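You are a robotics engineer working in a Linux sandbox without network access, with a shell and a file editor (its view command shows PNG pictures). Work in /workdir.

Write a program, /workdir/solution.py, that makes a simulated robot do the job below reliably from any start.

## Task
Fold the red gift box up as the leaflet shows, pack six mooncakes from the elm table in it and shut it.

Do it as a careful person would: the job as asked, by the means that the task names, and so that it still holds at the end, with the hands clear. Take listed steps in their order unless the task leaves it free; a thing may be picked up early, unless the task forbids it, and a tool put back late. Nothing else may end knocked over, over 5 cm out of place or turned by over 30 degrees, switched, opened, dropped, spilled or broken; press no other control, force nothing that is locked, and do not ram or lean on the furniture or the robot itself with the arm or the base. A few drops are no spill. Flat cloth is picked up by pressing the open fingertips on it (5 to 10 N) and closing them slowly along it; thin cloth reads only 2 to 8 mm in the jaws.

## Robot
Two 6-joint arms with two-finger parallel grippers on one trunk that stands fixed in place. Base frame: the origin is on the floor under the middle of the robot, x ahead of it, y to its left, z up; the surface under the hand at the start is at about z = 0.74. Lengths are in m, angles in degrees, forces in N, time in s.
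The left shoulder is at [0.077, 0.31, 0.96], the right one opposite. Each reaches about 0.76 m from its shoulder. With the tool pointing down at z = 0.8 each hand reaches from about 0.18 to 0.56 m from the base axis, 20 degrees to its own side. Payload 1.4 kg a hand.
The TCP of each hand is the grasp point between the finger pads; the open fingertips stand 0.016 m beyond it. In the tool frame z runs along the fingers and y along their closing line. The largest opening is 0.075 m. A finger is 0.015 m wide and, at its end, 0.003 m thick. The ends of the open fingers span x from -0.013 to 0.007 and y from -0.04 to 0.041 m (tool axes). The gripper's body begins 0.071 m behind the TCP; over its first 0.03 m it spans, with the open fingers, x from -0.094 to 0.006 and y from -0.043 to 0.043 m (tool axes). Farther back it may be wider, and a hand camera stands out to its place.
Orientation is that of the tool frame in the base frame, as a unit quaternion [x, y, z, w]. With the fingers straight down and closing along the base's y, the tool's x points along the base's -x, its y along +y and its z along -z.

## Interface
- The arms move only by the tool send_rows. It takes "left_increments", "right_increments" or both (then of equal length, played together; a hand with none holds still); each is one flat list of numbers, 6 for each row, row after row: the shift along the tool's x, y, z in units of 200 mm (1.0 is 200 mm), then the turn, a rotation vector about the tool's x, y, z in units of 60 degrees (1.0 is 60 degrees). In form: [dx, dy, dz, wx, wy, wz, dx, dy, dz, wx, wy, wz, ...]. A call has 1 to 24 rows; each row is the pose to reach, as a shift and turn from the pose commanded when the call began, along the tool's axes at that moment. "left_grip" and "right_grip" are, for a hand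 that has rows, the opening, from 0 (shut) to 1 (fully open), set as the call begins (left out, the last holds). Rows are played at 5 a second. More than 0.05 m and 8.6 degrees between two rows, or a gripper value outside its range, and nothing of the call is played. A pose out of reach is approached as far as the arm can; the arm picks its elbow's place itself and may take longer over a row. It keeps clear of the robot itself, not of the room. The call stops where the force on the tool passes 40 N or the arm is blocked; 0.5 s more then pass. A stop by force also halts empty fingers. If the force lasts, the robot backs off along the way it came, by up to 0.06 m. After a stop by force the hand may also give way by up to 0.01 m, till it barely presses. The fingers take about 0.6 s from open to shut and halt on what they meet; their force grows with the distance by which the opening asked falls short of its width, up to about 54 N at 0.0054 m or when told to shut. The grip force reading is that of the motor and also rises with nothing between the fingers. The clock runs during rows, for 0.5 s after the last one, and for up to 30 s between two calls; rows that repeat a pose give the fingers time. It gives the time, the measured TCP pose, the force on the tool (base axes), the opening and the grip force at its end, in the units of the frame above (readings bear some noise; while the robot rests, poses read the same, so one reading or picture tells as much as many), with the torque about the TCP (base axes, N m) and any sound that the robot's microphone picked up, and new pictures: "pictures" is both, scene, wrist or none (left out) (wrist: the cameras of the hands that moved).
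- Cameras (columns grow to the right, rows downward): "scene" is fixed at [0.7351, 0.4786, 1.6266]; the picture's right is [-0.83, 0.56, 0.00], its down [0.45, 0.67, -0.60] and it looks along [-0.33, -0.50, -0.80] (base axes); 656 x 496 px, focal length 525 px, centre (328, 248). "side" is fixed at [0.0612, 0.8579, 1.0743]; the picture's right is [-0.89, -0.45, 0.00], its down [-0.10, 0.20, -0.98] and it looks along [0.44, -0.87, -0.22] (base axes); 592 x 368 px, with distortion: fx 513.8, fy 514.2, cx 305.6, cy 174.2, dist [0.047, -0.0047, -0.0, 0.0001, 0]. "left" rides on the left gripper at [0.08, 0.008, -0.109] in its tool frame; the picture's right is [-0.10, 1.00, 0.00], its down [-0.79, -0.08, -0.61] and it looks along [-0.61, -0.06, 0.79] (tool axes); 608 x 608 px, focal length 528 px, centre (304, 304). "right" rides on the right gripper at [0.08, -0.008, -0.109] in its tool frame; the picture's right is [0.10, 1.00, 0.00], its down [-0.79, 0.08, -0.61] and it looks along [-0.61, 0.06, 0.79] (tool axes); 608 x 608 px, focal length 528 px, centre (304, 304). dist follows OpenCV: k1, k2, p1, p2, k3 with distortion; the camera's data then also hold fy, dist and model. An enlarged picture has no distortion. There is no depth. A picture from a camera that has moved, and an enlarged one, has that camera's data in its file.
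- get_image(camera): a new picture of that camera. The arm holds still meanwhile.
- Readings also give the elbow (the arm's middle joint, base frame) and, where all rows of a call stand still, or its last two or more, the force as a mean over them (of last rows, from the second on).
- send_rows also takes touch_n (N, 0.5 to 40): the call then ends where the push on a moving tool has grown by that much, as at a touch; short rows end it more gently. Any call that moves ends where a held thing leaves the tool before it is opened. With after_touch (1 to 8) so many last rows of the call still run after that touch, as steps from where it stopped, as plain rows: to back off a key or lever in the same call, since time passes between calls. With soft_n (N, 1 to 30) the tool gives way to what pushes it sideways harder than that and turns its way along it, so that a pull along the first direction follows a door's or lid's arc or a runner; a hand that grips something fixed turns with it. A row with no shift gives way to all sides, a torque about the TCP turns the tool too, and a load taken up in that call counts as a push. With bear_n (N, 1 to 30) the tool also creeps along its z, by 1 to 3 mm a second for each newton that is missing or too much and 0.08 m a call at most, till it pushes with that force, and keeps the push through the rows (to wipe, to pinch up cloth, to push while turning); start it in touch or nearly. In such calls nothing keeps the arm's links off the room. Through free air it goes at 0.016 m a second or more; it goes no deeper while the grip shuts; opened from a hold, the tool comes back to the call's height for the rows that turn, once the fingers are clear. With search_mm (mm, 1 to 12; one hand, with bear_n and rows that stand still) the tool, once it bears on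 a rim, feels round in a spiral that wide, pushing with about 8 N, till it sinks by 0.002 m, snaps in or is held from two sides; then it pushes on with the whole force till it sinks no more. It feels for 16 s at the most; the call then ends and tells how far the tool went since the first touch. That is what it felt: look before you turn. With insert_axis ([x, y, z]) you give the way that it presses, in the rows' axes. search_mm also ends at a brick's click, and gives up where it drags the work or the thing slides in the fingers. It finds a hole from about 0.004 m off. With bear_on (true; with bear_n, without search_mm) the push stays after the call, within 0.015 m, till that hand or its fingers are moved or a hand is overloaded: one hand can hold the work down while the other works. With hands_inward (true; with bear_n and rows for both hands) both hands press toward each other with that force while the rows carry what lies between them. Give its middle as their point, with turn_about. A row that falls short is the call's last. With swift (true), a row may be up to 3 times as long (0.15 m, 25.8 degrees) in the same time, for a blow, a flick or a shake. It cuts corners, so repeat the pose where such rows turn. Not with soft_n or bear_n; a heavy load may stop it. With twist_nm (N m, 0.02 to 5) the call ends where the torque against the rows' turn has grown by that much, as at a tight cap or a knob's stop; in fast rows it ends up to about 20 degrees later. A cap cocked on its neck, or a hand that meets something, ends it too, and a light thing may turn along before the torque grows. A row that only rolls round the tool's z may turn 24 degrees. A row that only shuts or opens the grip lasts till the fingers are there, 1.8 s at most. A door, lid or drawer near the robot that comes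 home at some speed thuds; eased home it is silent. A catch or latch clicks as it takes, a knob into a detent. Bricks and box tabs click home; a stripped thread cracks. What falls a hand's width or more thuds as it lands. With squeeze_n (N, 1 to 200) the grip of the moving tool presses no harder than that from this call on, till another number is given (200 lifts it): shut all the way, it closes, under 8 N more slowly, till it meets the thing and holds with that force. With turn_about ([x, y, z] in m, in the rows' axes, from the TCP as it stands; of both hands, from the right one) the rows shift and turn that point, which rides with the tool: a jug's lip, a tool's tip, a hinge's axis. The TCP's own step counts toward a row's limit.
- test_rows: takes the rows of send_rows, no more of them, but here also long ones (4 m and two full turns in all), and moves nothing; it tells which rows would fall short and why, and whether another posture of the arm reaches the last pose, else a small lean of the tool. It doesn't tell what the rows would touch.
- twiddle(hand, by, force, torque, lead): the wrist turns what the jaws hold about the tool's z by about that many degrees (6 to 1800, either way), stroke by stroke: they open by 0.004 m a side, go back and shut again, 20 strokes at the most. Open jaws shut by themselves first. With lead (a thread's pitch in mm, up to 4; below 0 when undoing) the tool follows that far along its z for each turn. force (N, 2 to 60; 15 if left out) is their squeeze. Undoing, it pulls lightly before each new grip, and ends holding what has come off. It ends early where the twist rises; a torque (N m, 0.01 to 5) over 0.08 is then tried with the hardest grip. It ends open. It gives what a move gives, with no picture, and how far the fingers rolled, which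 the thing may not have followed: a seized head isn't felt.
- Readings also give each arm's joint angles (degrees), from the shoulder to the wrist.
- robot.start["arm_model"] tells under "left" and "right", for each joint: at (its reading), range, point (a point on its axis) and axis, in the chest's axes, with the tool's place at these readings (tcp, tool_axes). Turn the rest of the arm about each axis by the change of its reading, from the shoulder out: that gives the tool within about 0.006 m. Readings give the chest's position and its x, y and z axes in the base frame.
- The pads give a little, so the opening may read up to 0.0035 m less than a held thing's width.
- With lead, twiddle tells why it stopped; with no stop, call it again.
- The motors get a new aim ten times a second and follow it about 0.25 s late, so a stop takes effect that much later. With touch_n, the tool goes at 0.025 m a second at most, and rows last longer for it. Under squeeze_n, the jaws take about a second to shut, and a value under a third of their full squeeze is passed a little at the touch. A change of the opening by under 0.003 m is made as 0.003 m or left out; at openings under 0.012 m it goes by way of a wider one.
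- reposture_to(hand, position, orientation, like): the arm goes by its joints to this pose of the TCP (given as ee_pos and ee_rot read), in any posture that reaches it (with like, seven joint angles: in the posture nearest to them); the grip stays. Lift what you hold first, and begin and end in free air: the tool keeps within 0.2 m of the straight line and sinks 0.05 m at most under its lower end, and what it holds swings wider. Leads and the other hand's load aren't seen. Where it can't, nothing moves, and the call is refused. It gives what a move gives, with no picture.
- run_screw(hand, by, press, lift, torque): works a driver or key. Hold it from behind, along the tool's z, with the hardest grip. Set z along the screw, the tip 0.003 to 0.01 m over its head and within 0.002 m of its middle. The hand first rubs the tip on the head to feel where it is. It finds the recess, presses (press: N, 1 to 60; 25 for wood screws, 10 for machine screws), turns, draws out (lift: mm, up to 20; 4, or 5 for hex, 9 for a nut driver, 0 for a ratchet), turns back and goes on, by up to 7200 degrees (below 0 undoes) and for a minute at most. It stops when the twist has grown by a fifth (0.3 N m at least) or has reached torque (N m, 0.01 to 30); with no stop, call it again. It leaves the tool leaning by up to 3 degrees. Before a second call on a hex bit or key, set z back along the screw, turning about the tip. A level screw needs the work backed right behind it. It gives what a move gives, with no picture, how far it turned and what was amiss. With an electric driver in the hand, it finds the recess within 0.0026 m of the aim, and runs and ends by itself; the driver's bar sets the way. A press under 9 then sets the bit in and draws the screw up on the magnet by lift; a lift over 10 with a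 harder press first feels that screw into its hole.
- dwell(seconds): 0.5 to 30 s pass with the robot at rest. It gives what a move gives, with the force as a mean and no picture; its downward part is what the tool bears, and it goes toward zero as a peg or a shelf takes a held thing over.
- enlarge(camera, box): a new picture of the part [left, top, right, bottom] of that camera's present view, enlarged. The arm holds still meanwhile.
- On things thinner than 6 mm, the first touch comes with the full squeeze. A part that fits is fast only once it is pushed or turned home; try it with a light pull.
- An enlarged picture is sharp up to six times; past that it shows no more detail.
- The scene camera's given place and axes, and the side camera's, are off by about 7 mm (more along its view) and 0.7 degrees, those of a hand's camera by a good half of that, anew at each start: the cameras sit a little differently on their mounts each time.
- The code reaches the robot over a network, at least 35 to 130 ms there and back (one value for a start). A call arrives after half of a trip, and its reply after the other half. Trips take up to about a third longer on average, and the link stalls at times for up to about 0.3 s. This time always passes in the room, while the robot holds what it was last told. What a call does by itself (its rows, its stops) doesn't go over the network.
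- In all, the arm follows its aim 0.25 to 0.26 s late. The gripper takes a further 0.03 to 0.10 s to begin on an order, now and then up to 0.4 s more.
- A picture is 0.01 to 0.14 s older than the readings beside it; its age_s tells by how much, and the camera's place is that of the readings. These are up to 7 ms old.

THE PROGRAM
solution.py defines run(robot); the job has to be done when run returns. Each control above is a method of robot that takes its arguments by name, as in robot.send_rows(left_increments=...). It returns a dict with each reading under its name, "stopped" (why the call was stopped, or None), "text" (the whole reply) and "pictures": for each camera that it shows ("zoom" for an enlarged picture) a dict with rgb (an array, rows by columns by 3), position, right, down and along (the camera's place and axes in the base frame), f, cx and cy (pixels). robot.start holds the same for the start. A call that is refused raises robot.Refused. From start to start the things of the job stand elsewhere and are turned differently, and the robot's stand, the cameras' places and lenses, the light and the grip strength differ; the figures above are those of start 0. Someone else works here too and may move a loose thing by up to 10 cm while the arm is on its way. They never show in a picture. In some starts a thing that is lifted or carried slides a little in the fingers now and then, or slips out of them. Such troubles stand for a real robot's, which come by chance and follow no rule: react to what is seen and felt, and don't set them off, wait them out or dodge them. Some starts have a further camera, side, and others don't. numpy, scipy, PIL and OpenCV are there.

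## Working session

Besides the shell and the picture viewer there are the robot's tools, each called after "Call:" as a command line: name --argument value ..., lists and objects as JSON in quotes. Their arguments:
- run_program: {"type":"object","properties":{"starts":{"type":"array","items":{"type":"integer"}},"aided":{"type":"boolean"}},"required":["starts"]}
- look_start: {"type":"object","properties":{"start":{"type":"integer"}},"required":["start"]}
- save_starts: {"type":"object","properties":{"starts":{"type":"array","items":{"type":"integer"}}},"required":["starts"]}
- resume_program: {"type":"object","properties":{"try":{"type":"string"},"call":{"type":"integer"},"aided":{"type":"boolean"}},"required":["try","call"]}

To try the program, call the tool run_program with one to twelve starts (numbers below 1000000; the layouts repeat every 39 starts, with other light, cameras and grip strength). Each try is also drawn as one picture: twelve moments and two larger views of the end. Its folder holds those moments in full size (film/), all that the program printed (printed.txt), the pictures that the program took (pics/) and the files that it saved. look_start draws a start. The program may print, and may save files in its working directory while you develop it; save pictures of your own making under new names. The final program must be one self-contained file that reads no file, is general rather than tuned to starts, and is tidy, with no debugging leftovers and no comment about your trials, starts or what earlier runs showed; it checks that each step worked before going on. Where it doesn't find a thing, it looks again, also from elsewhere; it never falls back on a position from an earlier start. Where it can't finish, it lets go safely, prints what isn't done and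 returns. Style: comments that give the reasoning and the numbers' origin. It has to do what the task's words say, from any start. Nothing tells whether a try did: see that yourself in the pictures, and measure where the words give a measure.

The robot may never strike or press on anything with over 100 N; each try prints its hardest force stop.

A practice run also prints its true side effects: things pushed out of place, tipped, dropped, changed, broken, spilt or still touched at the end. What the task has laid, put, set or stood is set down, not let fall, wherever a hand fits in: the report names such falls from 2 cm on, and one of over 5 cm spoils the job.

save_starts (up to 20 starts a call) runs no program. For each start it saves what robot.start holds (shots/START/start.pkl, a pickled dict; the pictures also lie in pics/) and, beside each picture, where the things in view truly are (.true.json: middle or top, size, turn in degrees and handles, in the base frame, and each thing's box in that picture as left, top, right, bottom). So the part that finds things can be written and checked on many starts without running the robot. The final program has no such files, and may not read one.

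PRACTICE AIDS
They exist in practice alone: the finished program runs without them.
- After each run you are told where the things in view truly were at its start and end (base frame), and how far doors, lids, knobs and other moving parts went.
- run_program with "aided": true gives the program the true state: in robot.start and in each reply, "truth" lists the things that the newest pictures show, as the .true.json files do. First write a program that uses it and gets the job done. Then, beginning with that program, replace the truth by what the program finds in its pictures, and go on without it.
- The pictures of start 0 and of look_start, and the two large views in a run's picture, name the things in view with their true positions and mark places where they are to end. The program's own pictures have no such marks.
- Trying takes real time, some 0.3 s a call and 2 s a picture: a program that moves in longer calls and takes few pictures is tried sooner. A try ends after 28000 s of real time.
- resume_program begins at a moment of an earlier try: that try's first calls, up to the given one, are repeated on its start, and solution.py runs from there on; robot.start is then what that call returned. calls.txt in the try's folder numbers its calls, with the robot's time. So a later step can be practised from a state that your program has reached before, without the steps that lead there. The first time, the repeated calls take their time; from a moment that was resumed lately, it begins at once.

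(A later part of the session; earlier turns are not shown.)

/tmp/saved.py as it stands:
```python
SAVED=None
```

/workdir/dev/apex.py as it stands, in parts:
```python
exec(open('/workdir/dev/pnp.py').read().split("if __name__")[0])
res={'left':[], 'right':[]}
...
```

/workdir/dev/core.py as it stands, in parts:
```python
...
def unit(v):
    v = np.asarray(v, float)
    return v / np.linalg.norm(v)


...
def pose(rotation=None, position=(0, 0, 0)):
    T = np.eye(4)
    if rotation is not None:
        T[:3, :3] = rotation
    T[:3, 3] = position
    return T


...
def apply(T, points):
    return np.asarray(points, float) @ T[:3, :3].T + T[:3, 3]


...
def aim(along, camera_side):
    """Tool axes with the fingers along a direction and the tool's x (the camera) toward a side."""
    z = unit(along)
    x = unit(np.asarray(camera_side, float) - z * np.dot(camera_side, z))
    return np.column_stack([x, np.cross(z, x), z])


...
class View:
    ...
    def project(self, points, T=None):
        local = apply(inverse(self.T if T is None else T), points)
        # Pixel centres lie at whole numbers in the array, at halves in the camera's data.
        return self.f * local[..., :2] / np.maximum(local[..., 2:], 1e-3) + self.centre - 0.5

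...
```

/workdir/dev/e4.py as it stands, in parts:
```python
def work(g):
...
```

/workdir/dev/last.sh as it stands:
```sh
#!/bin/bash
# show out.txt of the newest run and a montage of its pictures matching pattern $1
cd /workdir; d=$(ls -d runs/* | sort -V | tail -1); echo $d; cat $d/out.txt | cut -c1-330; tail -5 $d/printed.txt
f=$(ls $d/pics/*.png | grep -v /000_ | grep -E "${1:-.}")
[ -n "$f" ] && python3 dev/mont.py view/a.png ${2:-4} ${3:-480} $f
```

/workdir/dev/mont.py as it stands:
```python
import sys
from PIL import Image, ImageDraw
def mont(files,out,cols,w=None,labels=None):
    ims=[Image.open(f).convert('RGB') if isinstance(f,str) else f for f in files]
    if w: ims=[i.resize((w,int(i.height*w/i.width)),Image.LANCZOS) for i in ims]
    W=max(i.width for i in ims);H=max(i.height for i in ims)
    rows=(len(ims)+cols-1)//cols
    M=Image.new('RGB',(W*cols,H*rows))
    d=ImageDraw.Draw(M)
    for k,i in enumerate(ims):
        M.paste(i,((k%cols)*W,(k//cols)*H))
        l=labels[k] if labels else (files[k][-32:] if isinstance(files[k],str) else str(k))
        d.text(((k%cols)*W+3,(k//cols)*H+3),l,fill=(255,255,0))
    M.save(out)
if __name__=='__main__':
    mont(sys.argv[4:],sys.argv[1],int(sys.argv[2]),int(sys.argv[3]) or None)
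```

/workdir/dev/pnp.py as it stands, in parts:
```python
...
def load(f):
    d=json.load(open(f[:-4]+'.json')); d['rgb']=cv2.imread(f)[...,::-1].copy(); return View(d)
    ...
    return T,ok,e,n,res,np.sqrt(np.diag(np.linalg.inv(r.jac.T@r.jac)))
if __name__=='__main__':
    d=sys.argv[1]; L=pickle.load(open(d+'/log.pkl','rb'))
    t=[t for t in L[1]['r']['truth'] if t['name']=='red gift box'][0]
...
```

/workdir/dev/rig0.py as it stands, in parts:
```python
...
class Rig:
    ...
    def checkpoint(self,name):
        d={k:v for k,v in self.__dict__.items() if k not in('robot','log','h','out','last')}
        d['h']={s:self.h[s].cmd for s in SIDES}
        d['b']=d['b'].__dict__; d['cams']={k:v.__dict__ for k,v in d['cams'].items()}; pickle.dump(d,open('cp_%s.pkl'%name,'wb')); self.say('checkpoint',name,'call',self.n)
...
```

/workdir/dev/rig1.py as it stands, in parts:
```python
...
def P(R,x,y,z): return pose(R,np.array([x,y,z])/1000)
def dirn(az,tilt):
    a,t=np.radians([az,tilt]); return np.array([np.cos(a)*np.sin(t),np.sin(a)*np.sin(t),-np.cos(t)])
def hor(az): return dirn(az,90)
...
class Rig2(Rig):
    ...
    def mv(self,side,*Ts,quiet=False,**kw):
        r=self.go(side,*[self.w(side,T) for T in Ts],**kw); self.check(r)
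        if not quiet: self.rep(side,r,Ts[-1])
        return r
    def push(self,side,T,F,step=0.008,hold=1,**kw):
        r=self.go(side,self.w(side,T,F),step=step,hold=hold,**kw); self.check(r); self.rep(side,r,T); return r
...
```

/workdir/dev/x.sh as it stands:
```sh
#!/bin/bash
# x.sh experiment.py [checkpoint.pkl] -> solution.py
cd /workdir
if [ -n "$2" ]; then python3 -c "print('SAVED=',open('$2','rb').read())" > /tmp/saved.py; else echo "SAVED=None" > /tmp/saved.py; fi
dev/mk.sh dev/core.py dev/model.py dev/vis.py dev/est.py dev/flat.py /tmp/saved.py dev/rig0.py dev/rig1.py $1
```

View /workdir/view/a.png

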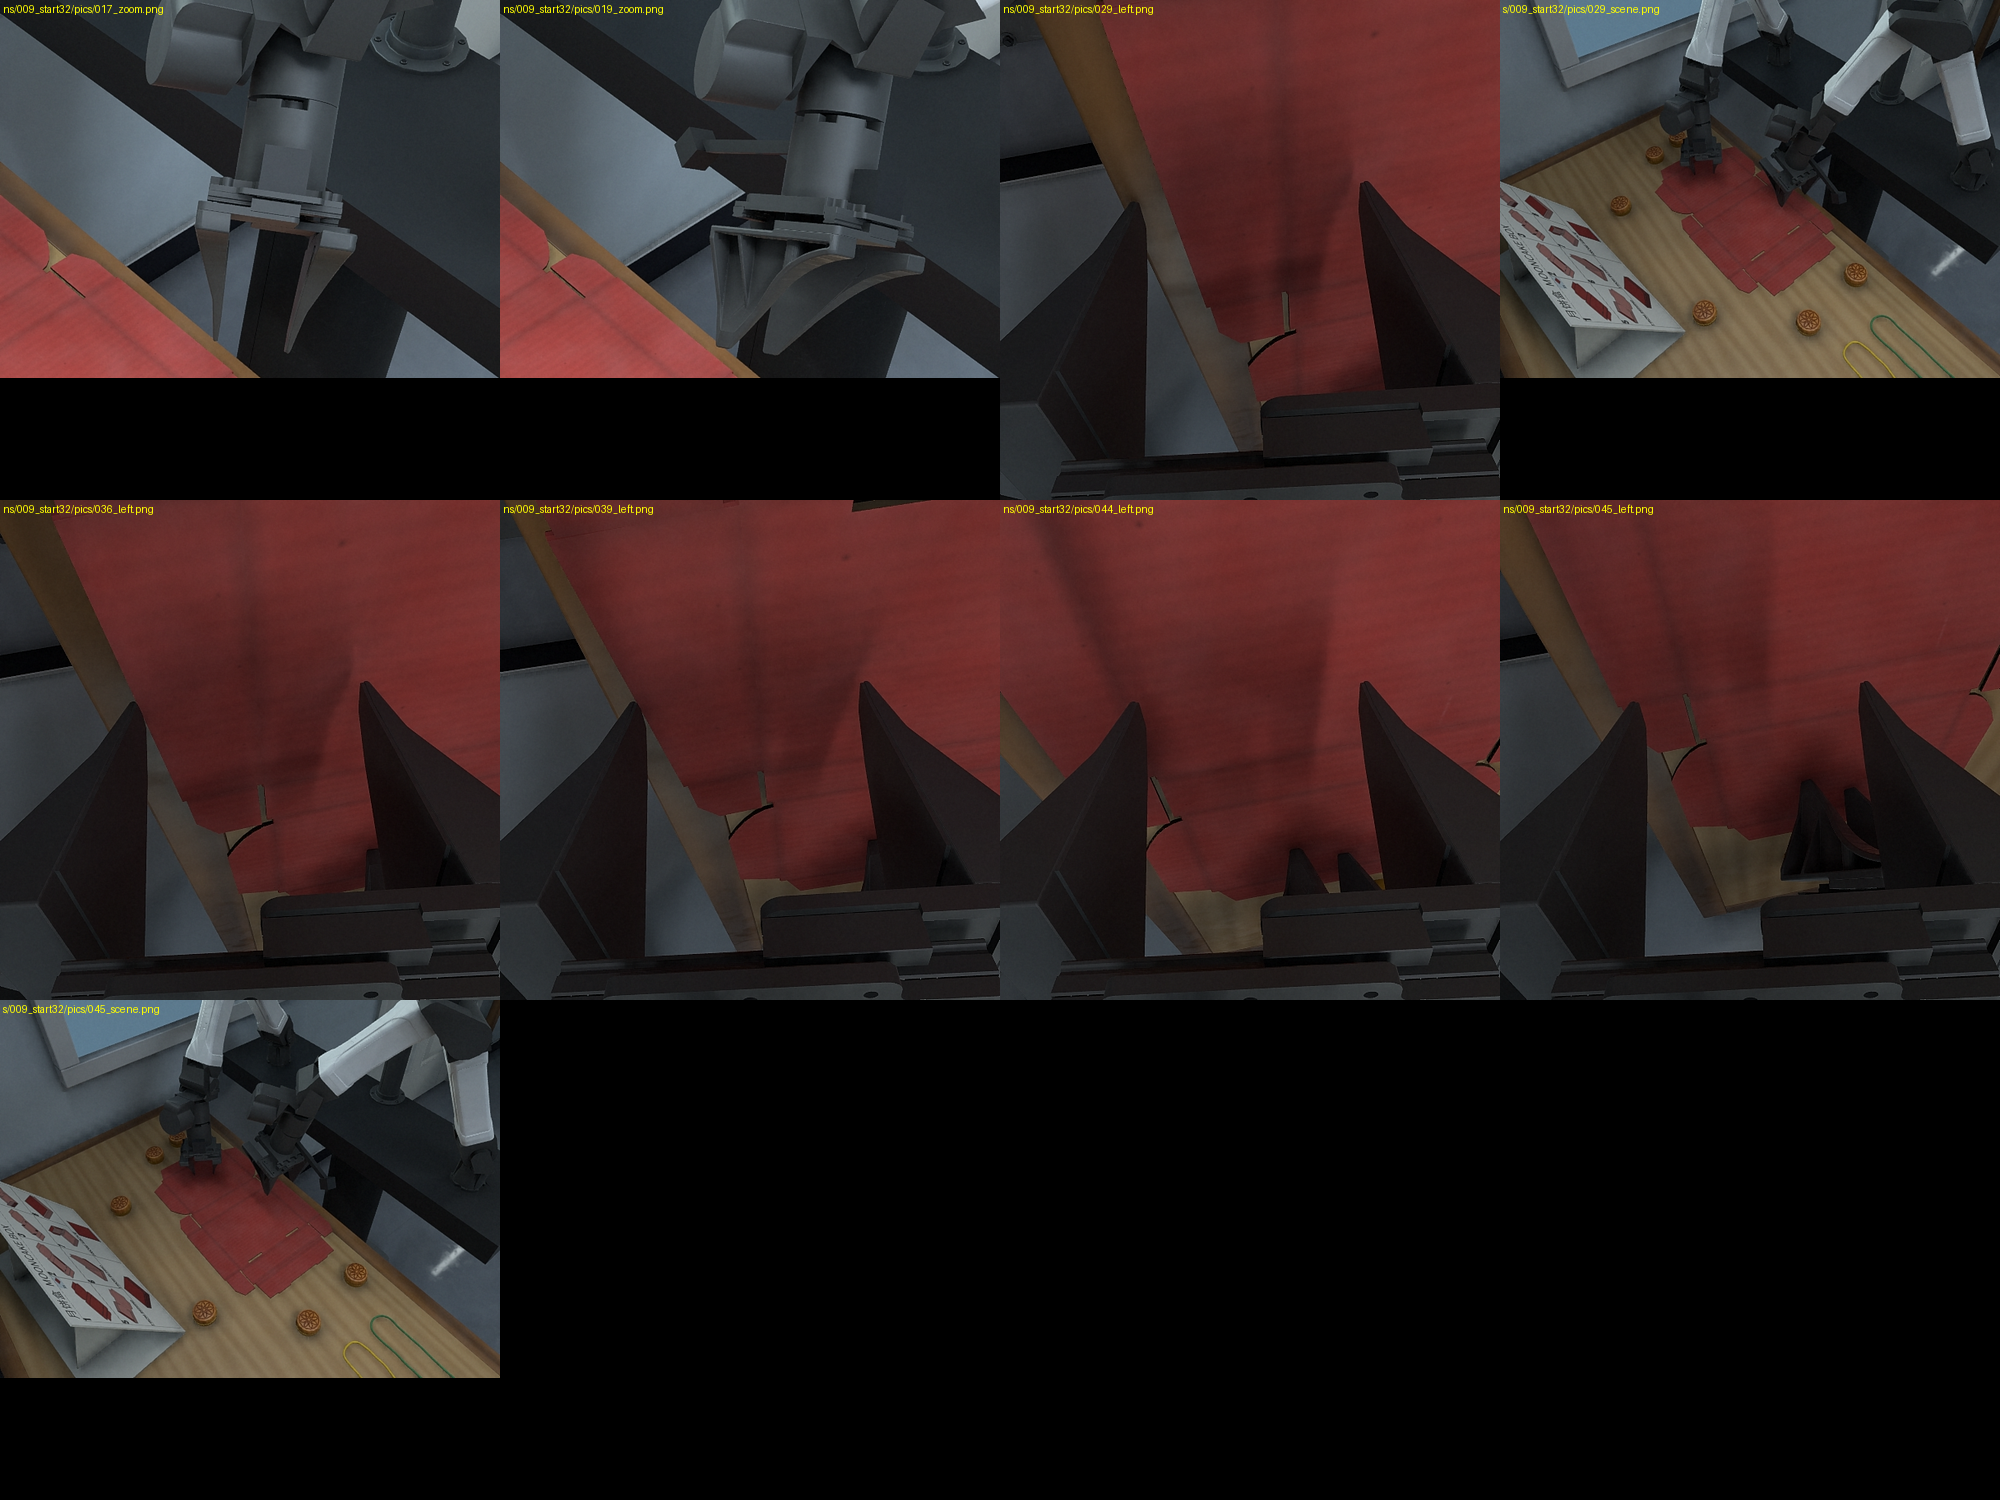

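```bash
cd /workdir
cat > dev/shape.py <<'E'
exec(open('/workdir/dev/pnp.py').read().split("if __name__")[0])
d='runs/009_start32';L=pickle.load(open(d+'/log.pkl','rb'))
ims=[]
for f,n,ax in (('017',12,1),('019',14,0)):
    v=load(f'{d}/pics/{f}_zoom.png');T=[e for e in L if e['n']==n][0]['read']['left']
    print(T[:3,:3].T@unit(v.T[:3,3]-T[:3,3]))
    a=np.arange(-0.14,0.14,0.0003);z=np.arange(-0.26,0.04,0.0003)
    A,ZZ=np.meshgrid(a,z);G=np.zeros(A.shape+(3,));G[...,ax]=A;G[...,2]=ZZ
    if ax==1: G[...,0]=-0.0
    else: G[...,1]=0.0225*np.sign((T[:3,:3].T@unit(v.T[:3,3]-T[:3,3]))[1])
    p=v.project(apply(T,G)).astype(np.float32);im=cv2.remap(v.rgb[...,::-1],p[...,0],p[...,1],cv2.INTER_CUBIC);im=np.clip(im*1.8,0,255).astype(np.uint8)
    for k in np.arange(-.12,.13,.02): c=int((k+.14)/.0003);im[::6,c]=(0,255,255);cv2.putText(im,'%d'%round(k*1000),(c,12),0,.4,(0,255,0))
    for k in np.arange(-.24,.03,.02): c=int((k+.26)/.0003);im[c,::6]=(0,255,255);cv2.putText(im,'%d'%round(k*1000),(0,c),0,.4,(0,255,0))
    ims.append(im)
cv2.imwrite('view/a.png',np.hstack(ims))
E
python3 dev/shape.py
```

```text
[-9.99997890e-01 -2.05175340e-03 -1.02882247e-04]
[-0.67961993 -0.73354897 -0.00475949]
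```

View /workdir/view/a.png

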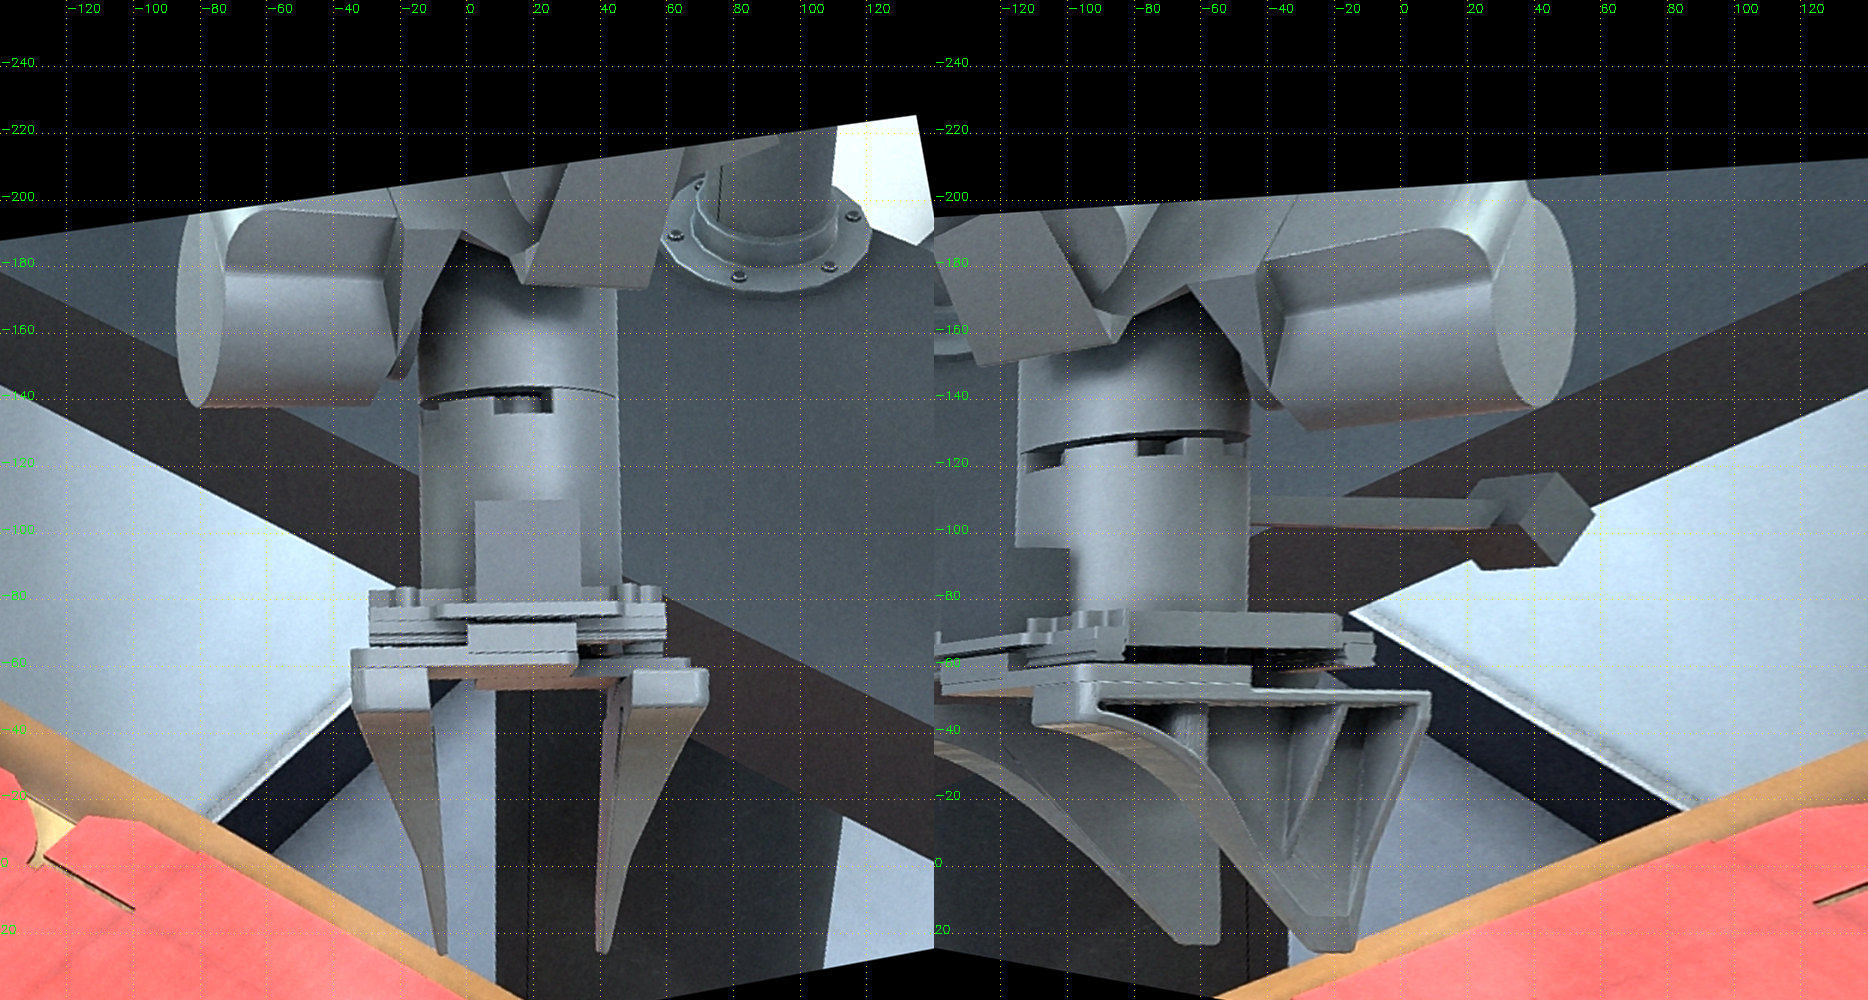

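```bash
cd /workdir
cat > dev/e5.py <<'E'
def work(g):
    RH=aim(dirn(250,38),hor(70))
    H=lambda z:P(RH,-25,45,z)
    g.mv('right',H(60),grip=0.5); g.mv('right',H(10)); g.push('right',H(6),(0,0,-4)); g.push('right',H(5),(0,0,-15))
    RR=aim(unit([-0.15,0.45,-1]),hor(270)); sgn=np.sign(RR[0,1])
    def F(x,z,R=RR): return P(R,x,-15,z)@pose(None,[0,-sgn*0.0375,0])
    g.mv('left',F(150,100),F(150,60),grip=1)
    g.mv('left',F(150,6))
    g.push('left',F(147,3),(0,0,-1),pictures='both')
    g.checkpoint('a')
    for f in (2,6): g.push('left',F(137.5,3),(-f,0,-1))
    for a in (0,5,10,20,30,45,60,75,90,105,120):
        r=np.radians(a); f=6 if a<40 else 2
        g.push('left',F(96.4+41*np.cos(r),2+41*np.sin(r)-(0 if a<30 else 5)),(-f*np.cos(r)-1.5*np.sin(r),0,-f*np.sin(r)+1.5*np.cos(r)),pictures='wrist' if a in (60,120) else 'none')
    g.mv('left',F(150,35),hold=3,pictures='both')
    g.mv('left',F(150,35),hold=15)
E
dev/x.sh dev/e5.py runs/009_start32/cp_cal.pkl
```

```text
(no output)
```

Call:
resume_program --try "009_start32" --call 10 --aided true

```text
start 32: the program ran to its end; ended at 66 s after 22 calls; force stops 0; side effects: cake box is still touched; picture: runs/010_start32/film.png
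truly, at the start (base frame, m): red gift box middle [0.422, 0.037, 0.741], turned -179.0 degrees; mooncake middle [0.487, -0.297, 0.753], turned -10.0 degrees; red gift box inside top [0.422, 0.035, 0.743], turned -179.0 degrees; mooncake middle [0.638, -0.2, 0.753], turned 44.0 degrees; mooncake middle [0.501, 0.286, 0.753], turned -73.0 degrees; mooncake middle [0.642, 0.145, 0.753], turned 20.0 degrees; mooncake middle [0.407, -0.313, 0.753], turned -39.0 degrees; mooncake middle [0.353, 0.274, 0.753], turned -104.0 degrees; red gift box right lid wing middle [0.317, -0.152, 0.741], turned to 0.0 degrees (shut 90.0, open 0.0); red gift box right back ear middle [0.306, -0.059, 0.741], turned to 0.0 degrees (shut 90.0, open 0.0); red gift box lid middle [0.425, -0.147, 0.741], turned to 0.0 degrees (shut 90.0, open 0.0); red gift box back wall middle [0.423, -0.058, 0.741], turned to -0.0 degrees (shut 90.0, open 0.0); red gift box right side middle [0.305, 0.035, 0.741], turned to 0.0 degrees (shut 90.0, open 0.0); red gift box lid flap middle [0.426, -0.233, 0.741], turned to 0.0 degrees (shut 90.0, open 0.0); green lead middle [0.393, 0.445, 0.742]; wide green plug middle [0.372, 0.559, 0.744], turned -107.0 degrees
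truly, at the end (base frame, m): red gift box middle [0.423, 0.038, 0.741], turned -179.0 degrees; mooncake middle [0.487, -0.297, 0.753], turned -10.0 degrees; red gift box inside top [0.423, 0.036, 0.743], turned -179.0 degrees; mooncake middle [0.638, -0.2, 0.753], turned 44.0 degrees; mooncake middle [0.501, 0.286, 0.753], turned -73.0 degrees; mooncake middle [0.642, 0.145, 0.753], turned 20.0 degrees; mooncake middle [0.407, -0.313, 0.753], turned -39.0 degrees; mooncake middle [0.353, 0.274, 0.753], turned -104.0 degrees; red gift box back wall middle [0.424, -0.057, 0.741], turned to 0.0 degrees (shut 90.0, open 0.0); red gift box right side middle [0.306, 0.036, 0.742], turned to 0.8 degrees (shut 90.0, open 0.0); red gift box right front ear middle [0.305, 0.133, 0.742], turned to 0.0 degrees (shut 90.0, open 0.0); red gift box left back ear middle [0.541, -0.055, 0.742], turned to 0.0 degrees (shut 90.0, open 0.0); red gift box left side middle [0.54, 0.039, 0.741], turned to 0.0 degrees (shut 90.0, open 0.0); red gift box right back ear middle [0.308, -0.058, 0.742], turned to 0.0 degrees (shut 90.0, open 0.0); red gift box lid middle [0.426, -0.146, 0.742], turned to -0.0 degrees (shut 90.0, open 0.0); red gift box front wall middle [0.422, 0.133, 0.742], turned to 0.0 degrees (shut 90.0, open 0.0)
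truly, parts that move: red gift box right lid wing turns from 90 (shut) to 0 (open) degrees: 0 at the start, 0 to 0 on the way, 0 at the end; red gift box right back ear turns from 90 (shut) to 0 (open) degrees: 0 at the start, 0 to 0 on the way, 0 at the end; red gift box lid turns from 90 (shut) to 0 (open) degrees: 0 at the start, 0 to 0 on the way, -0 at the end; red gift box back wall turns from 90 (shut) to 0 (open) degrees: -0 at the start, -0 to -0 on the way, 0 at the end; red gift box right side turns from 90 (shut) to 0 (open) degrees: 0 at the start, 0 to 3.6 on the way, 0.8 at the end; red gift box lid flap turns from 90 (shut) to 0 (open) degrees: 0 at the start, 0 to 0 on the way, 0 at the end; red gift box right front ear turns from 90 (shut) to 0 (open) degrees: 0 at the start, 0 to 0 on the way, 0 at the end; red gift box front wall turns from 90 (shut) to 0 (open) degrees: -0 at the start, -0 to -0 on the way, 0 at the end
```

```bash
cd /workdir && dev/last.sh . 3 450
```

```text
runs/010_start32
11 r [-25, 45, 60] err [1.8, 0.6, 2.2] F [3.3, 2.1, -0.0]  box [0, 1] 0 0
12 r [-25, 45, 10] err [-2.0, -0.1, 2.2] F [2.9, 1.1, 1.5]  box [0, 1] 0 0
13 r [-25, 45, 6] err [1.1, -0.1, 2.2] F [-1.7, 0.1, 5.5]  box [0, 1] 0 0
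14 r [-25, 45, 5] err [2.5, 0.9, 0.6] F [2.5, 3.3, 20.1]  box [0, 1] 0 0
15 l [113, -15, 66] err [-0.7, 0.4, -0.8] F [-0.3, -0.3, 0.2]  box [0, 1] 0 0
16 l [113, -15, 12] err [0.0, -1.1, -0.1] F [1.0, -0.2, 2.5]  box [0, 1] 0 0
17 l [110, -15, 9] err [3.1, -1.1, 2.5] F [1.8, -1.2, 4.9]  box [0, 1] 0 0
17 checkpoint a call 17
18 l [100, -15, 9] err [-0.2, -0.7, 2.1] F [0.6, -0.0, 1.4]  box [0, 1] 0 0
19 l [100, -15, 9] err [-2.0, -1.4, 2.3] F [4.5, -1.1, 1.4]  box [0, 1] 0 0
20 l [100, -15, 8] err [-2.4, -1.2, 3.8] F [3.6, -0.1, -0.5]  box [0, 1] 0 0
21 l [100, -15, 11] err [-2.2, -1.0, 0.6] F [3.0, -0.1, -1.0] {'right side': 1} box [0, 1] 0 0
22 l [100, -15, 15] err [-1.8, -1.4, -0.9] F [2.6, 0.3, -1.2] {'right side': 4} box [-1, 1] 0 0
23 l [98, -15, 22] err [-23.4, 5.7, 9.6] F [-0.5, -0.2, -0.8] {'right side': 1} box [-1, 0] 0 0
24 l [95, -15, 23] err [-24.8, 4.6, 9.9] F [0.4, -0.2, 0.5] {'right side': 1} box [-1, 0] 0 0
25 l [88, -15, 32] err [-12.2, 1.5, 3.7] F [-0.4, 1.3, -0.3] {'right side': 1} box [-1, 0] 0 0
26 l [80, -15, 38] err [-8.9, 1.0, 2.7] F [0.3, -0.7, 0.0] {'right side': 1} box [-1, 0] 0 0
27 l [70, -15, 42] err [-7.1, -1.2, 1.3] F [-0.1, 0.7, -0.5] {'right side': 1} box [-1, 0] 0 0
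28 l [59, -15, 44] err [-3.0, -3.1, -1.1] F [1.0, -0.2, 0.1] {'right side': 1} box [-1, 0] 0 0
29 l [49, -15, 42] err [7.3, -3.9, 0.4] F [4.6, -2.3, 3.3] {'right side': 1} box [-1, 0] 0 0
30 l [39, -15, 38] err [16.0, -4.3, 5.0] F [8.2, -5.6, 8.0] {'right side': 1} box [-1, 0] 0 0
31 l [113, -15, 41] err [-1.8, 2.0, -0.1] F [-1.1, 0.8, -0.3] {'right side': 1} box [-1, 0] 0 0
32 l [113, -15, 41] err [-1.7, 1.9, -0.2] F [-0.6, 0.3, -0.2] {'right side': 1} box [-1, 0] 0 0
```

```bash
cd /workdir && ls -la . dev runs
```

```text
.:
total 228
drwxr-xr-x  8 agent agent   4096 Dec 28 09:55 .
drwxr-xr-x 22 root  root    4096 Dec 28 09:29 ..
drwxr-xr-x  2 agent agent   4096 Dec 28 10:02 dev
drwxr-xr-x  2 agent agent   4096 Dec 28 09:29 pics
drwxr-xr-x 10 agent agent   4096 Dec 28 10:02 runs
drwxr-xr-x 42 agent agent   4096 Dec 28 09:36 shots
-rw-r--r--  1 agent agent 194549 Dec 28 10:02 solution.py
drwxr-xr-x  3 agent agent   4096 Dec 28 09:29 start0
drwxr-xr-x  2 agent agent   4096 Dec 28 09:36 view

dev:
total 132
drwxr-xr-x 2 agent agent 4096 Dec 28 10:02 .
drwxr-xr-x 8 agent agent 4096 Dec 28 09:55 ..
-rw-r--r-- 1 agent agent  896 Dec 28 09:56 apex.py
-rw-r--r-- 1 agent agent 1513 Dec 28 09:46 ba.py
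-rw-r--r-- 1 agent agent 6707 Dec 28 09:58 core.py
-rw-r--r-- 1 agent agent 1218 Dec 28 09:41 e1.py
-rw-r--r-- 1 agent agent  963 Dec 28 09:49 e2.py
-rw-r--r-- 1 agent agent 1049 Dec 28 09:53 e3.py
-rw-r--r-- 1 agent agent 1159 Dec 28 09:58 e4.py
-rw-r--r-- 1 agent agent  890 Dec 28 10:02 e5.py
-rw-r--r-- 1 agent agent 5776 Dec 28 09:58 est.py
-rw-r--r-- 1 agent agent 2386 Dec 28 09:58 flat.py
-rw-r--r-- 1 agent agent 1134 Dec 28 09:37 geo.py
-rw-r--r-- 1 agent agent 1987 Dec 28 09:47 kin.py
-rwxr-xr-x 1 agent agent  334 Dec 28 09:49 last.sh
-rw-r--r-- 1 agent agent 1019 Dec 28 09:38 leaf.py
-rwxr-xr-x 1 agent agent  166 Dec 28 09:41 mk.sh
-rw-r--r-- 1 agent agent 3991 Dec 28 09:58 model.py
-rw-r--r-- 1 agent agent  758 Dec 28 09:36 mont.py
-rw-r--r-- 1 agent agent 3873 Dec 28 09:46 pnp.py
-rw-r--r-- 1 agent agent  919 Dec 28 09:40 rect.py
-rw-r--r-- 1 agent agent 4320 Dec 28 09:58 rig0.py
-rw-r--r-- 1 agent agent 3999 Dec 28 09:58 rig1.py
-rw-r--r-- 1 agent agent 1039 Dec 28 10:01 shape.py
-rw-r--r-- 1 agent agent 1235 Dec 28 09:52 stiff.py
-rw-r--r-- 1 agent agent  913 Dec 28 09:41 t1.py
-rw-r--r-- 1 agent agent  769 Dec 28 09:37 tab.py
-rw-r--r-- 1 agent agent  745 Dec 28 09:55 top.py
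-rw-r--r-- 1 agent agent 3036 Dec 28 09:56 vis.py
-rwxr-xr-x 1 agent agent  320 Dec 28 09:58 x.sh

runs:
total 40
drwxr-xr-x 10 agent agent 4096 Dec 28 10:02 .
drwxr-xr-x  8 agent agent 4096 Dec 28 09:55 ..
drwxr-xr-x  4 agent agent 4096 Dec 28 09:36 003_start1
drwxr-xr-x  4 agent agent 4096 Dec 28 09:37 004_start1
drwxr-xr-x  4 agent agent 4096 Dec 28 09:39 005_start1
drwxr-xr-x  4 agent agent 4096 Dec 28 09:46 006_start3
drwxr-xr-x  4 agent agent 4096 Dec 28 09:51 007_start3
drwxr-xr-x  4 agent agent 4096 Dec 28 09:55 008_start3
drwxr-xr-x  4 agent agent 4096 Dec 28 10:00 009_start32
drwxr-xr-x  4 agent agent 4096 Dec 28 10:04 010_start32
```

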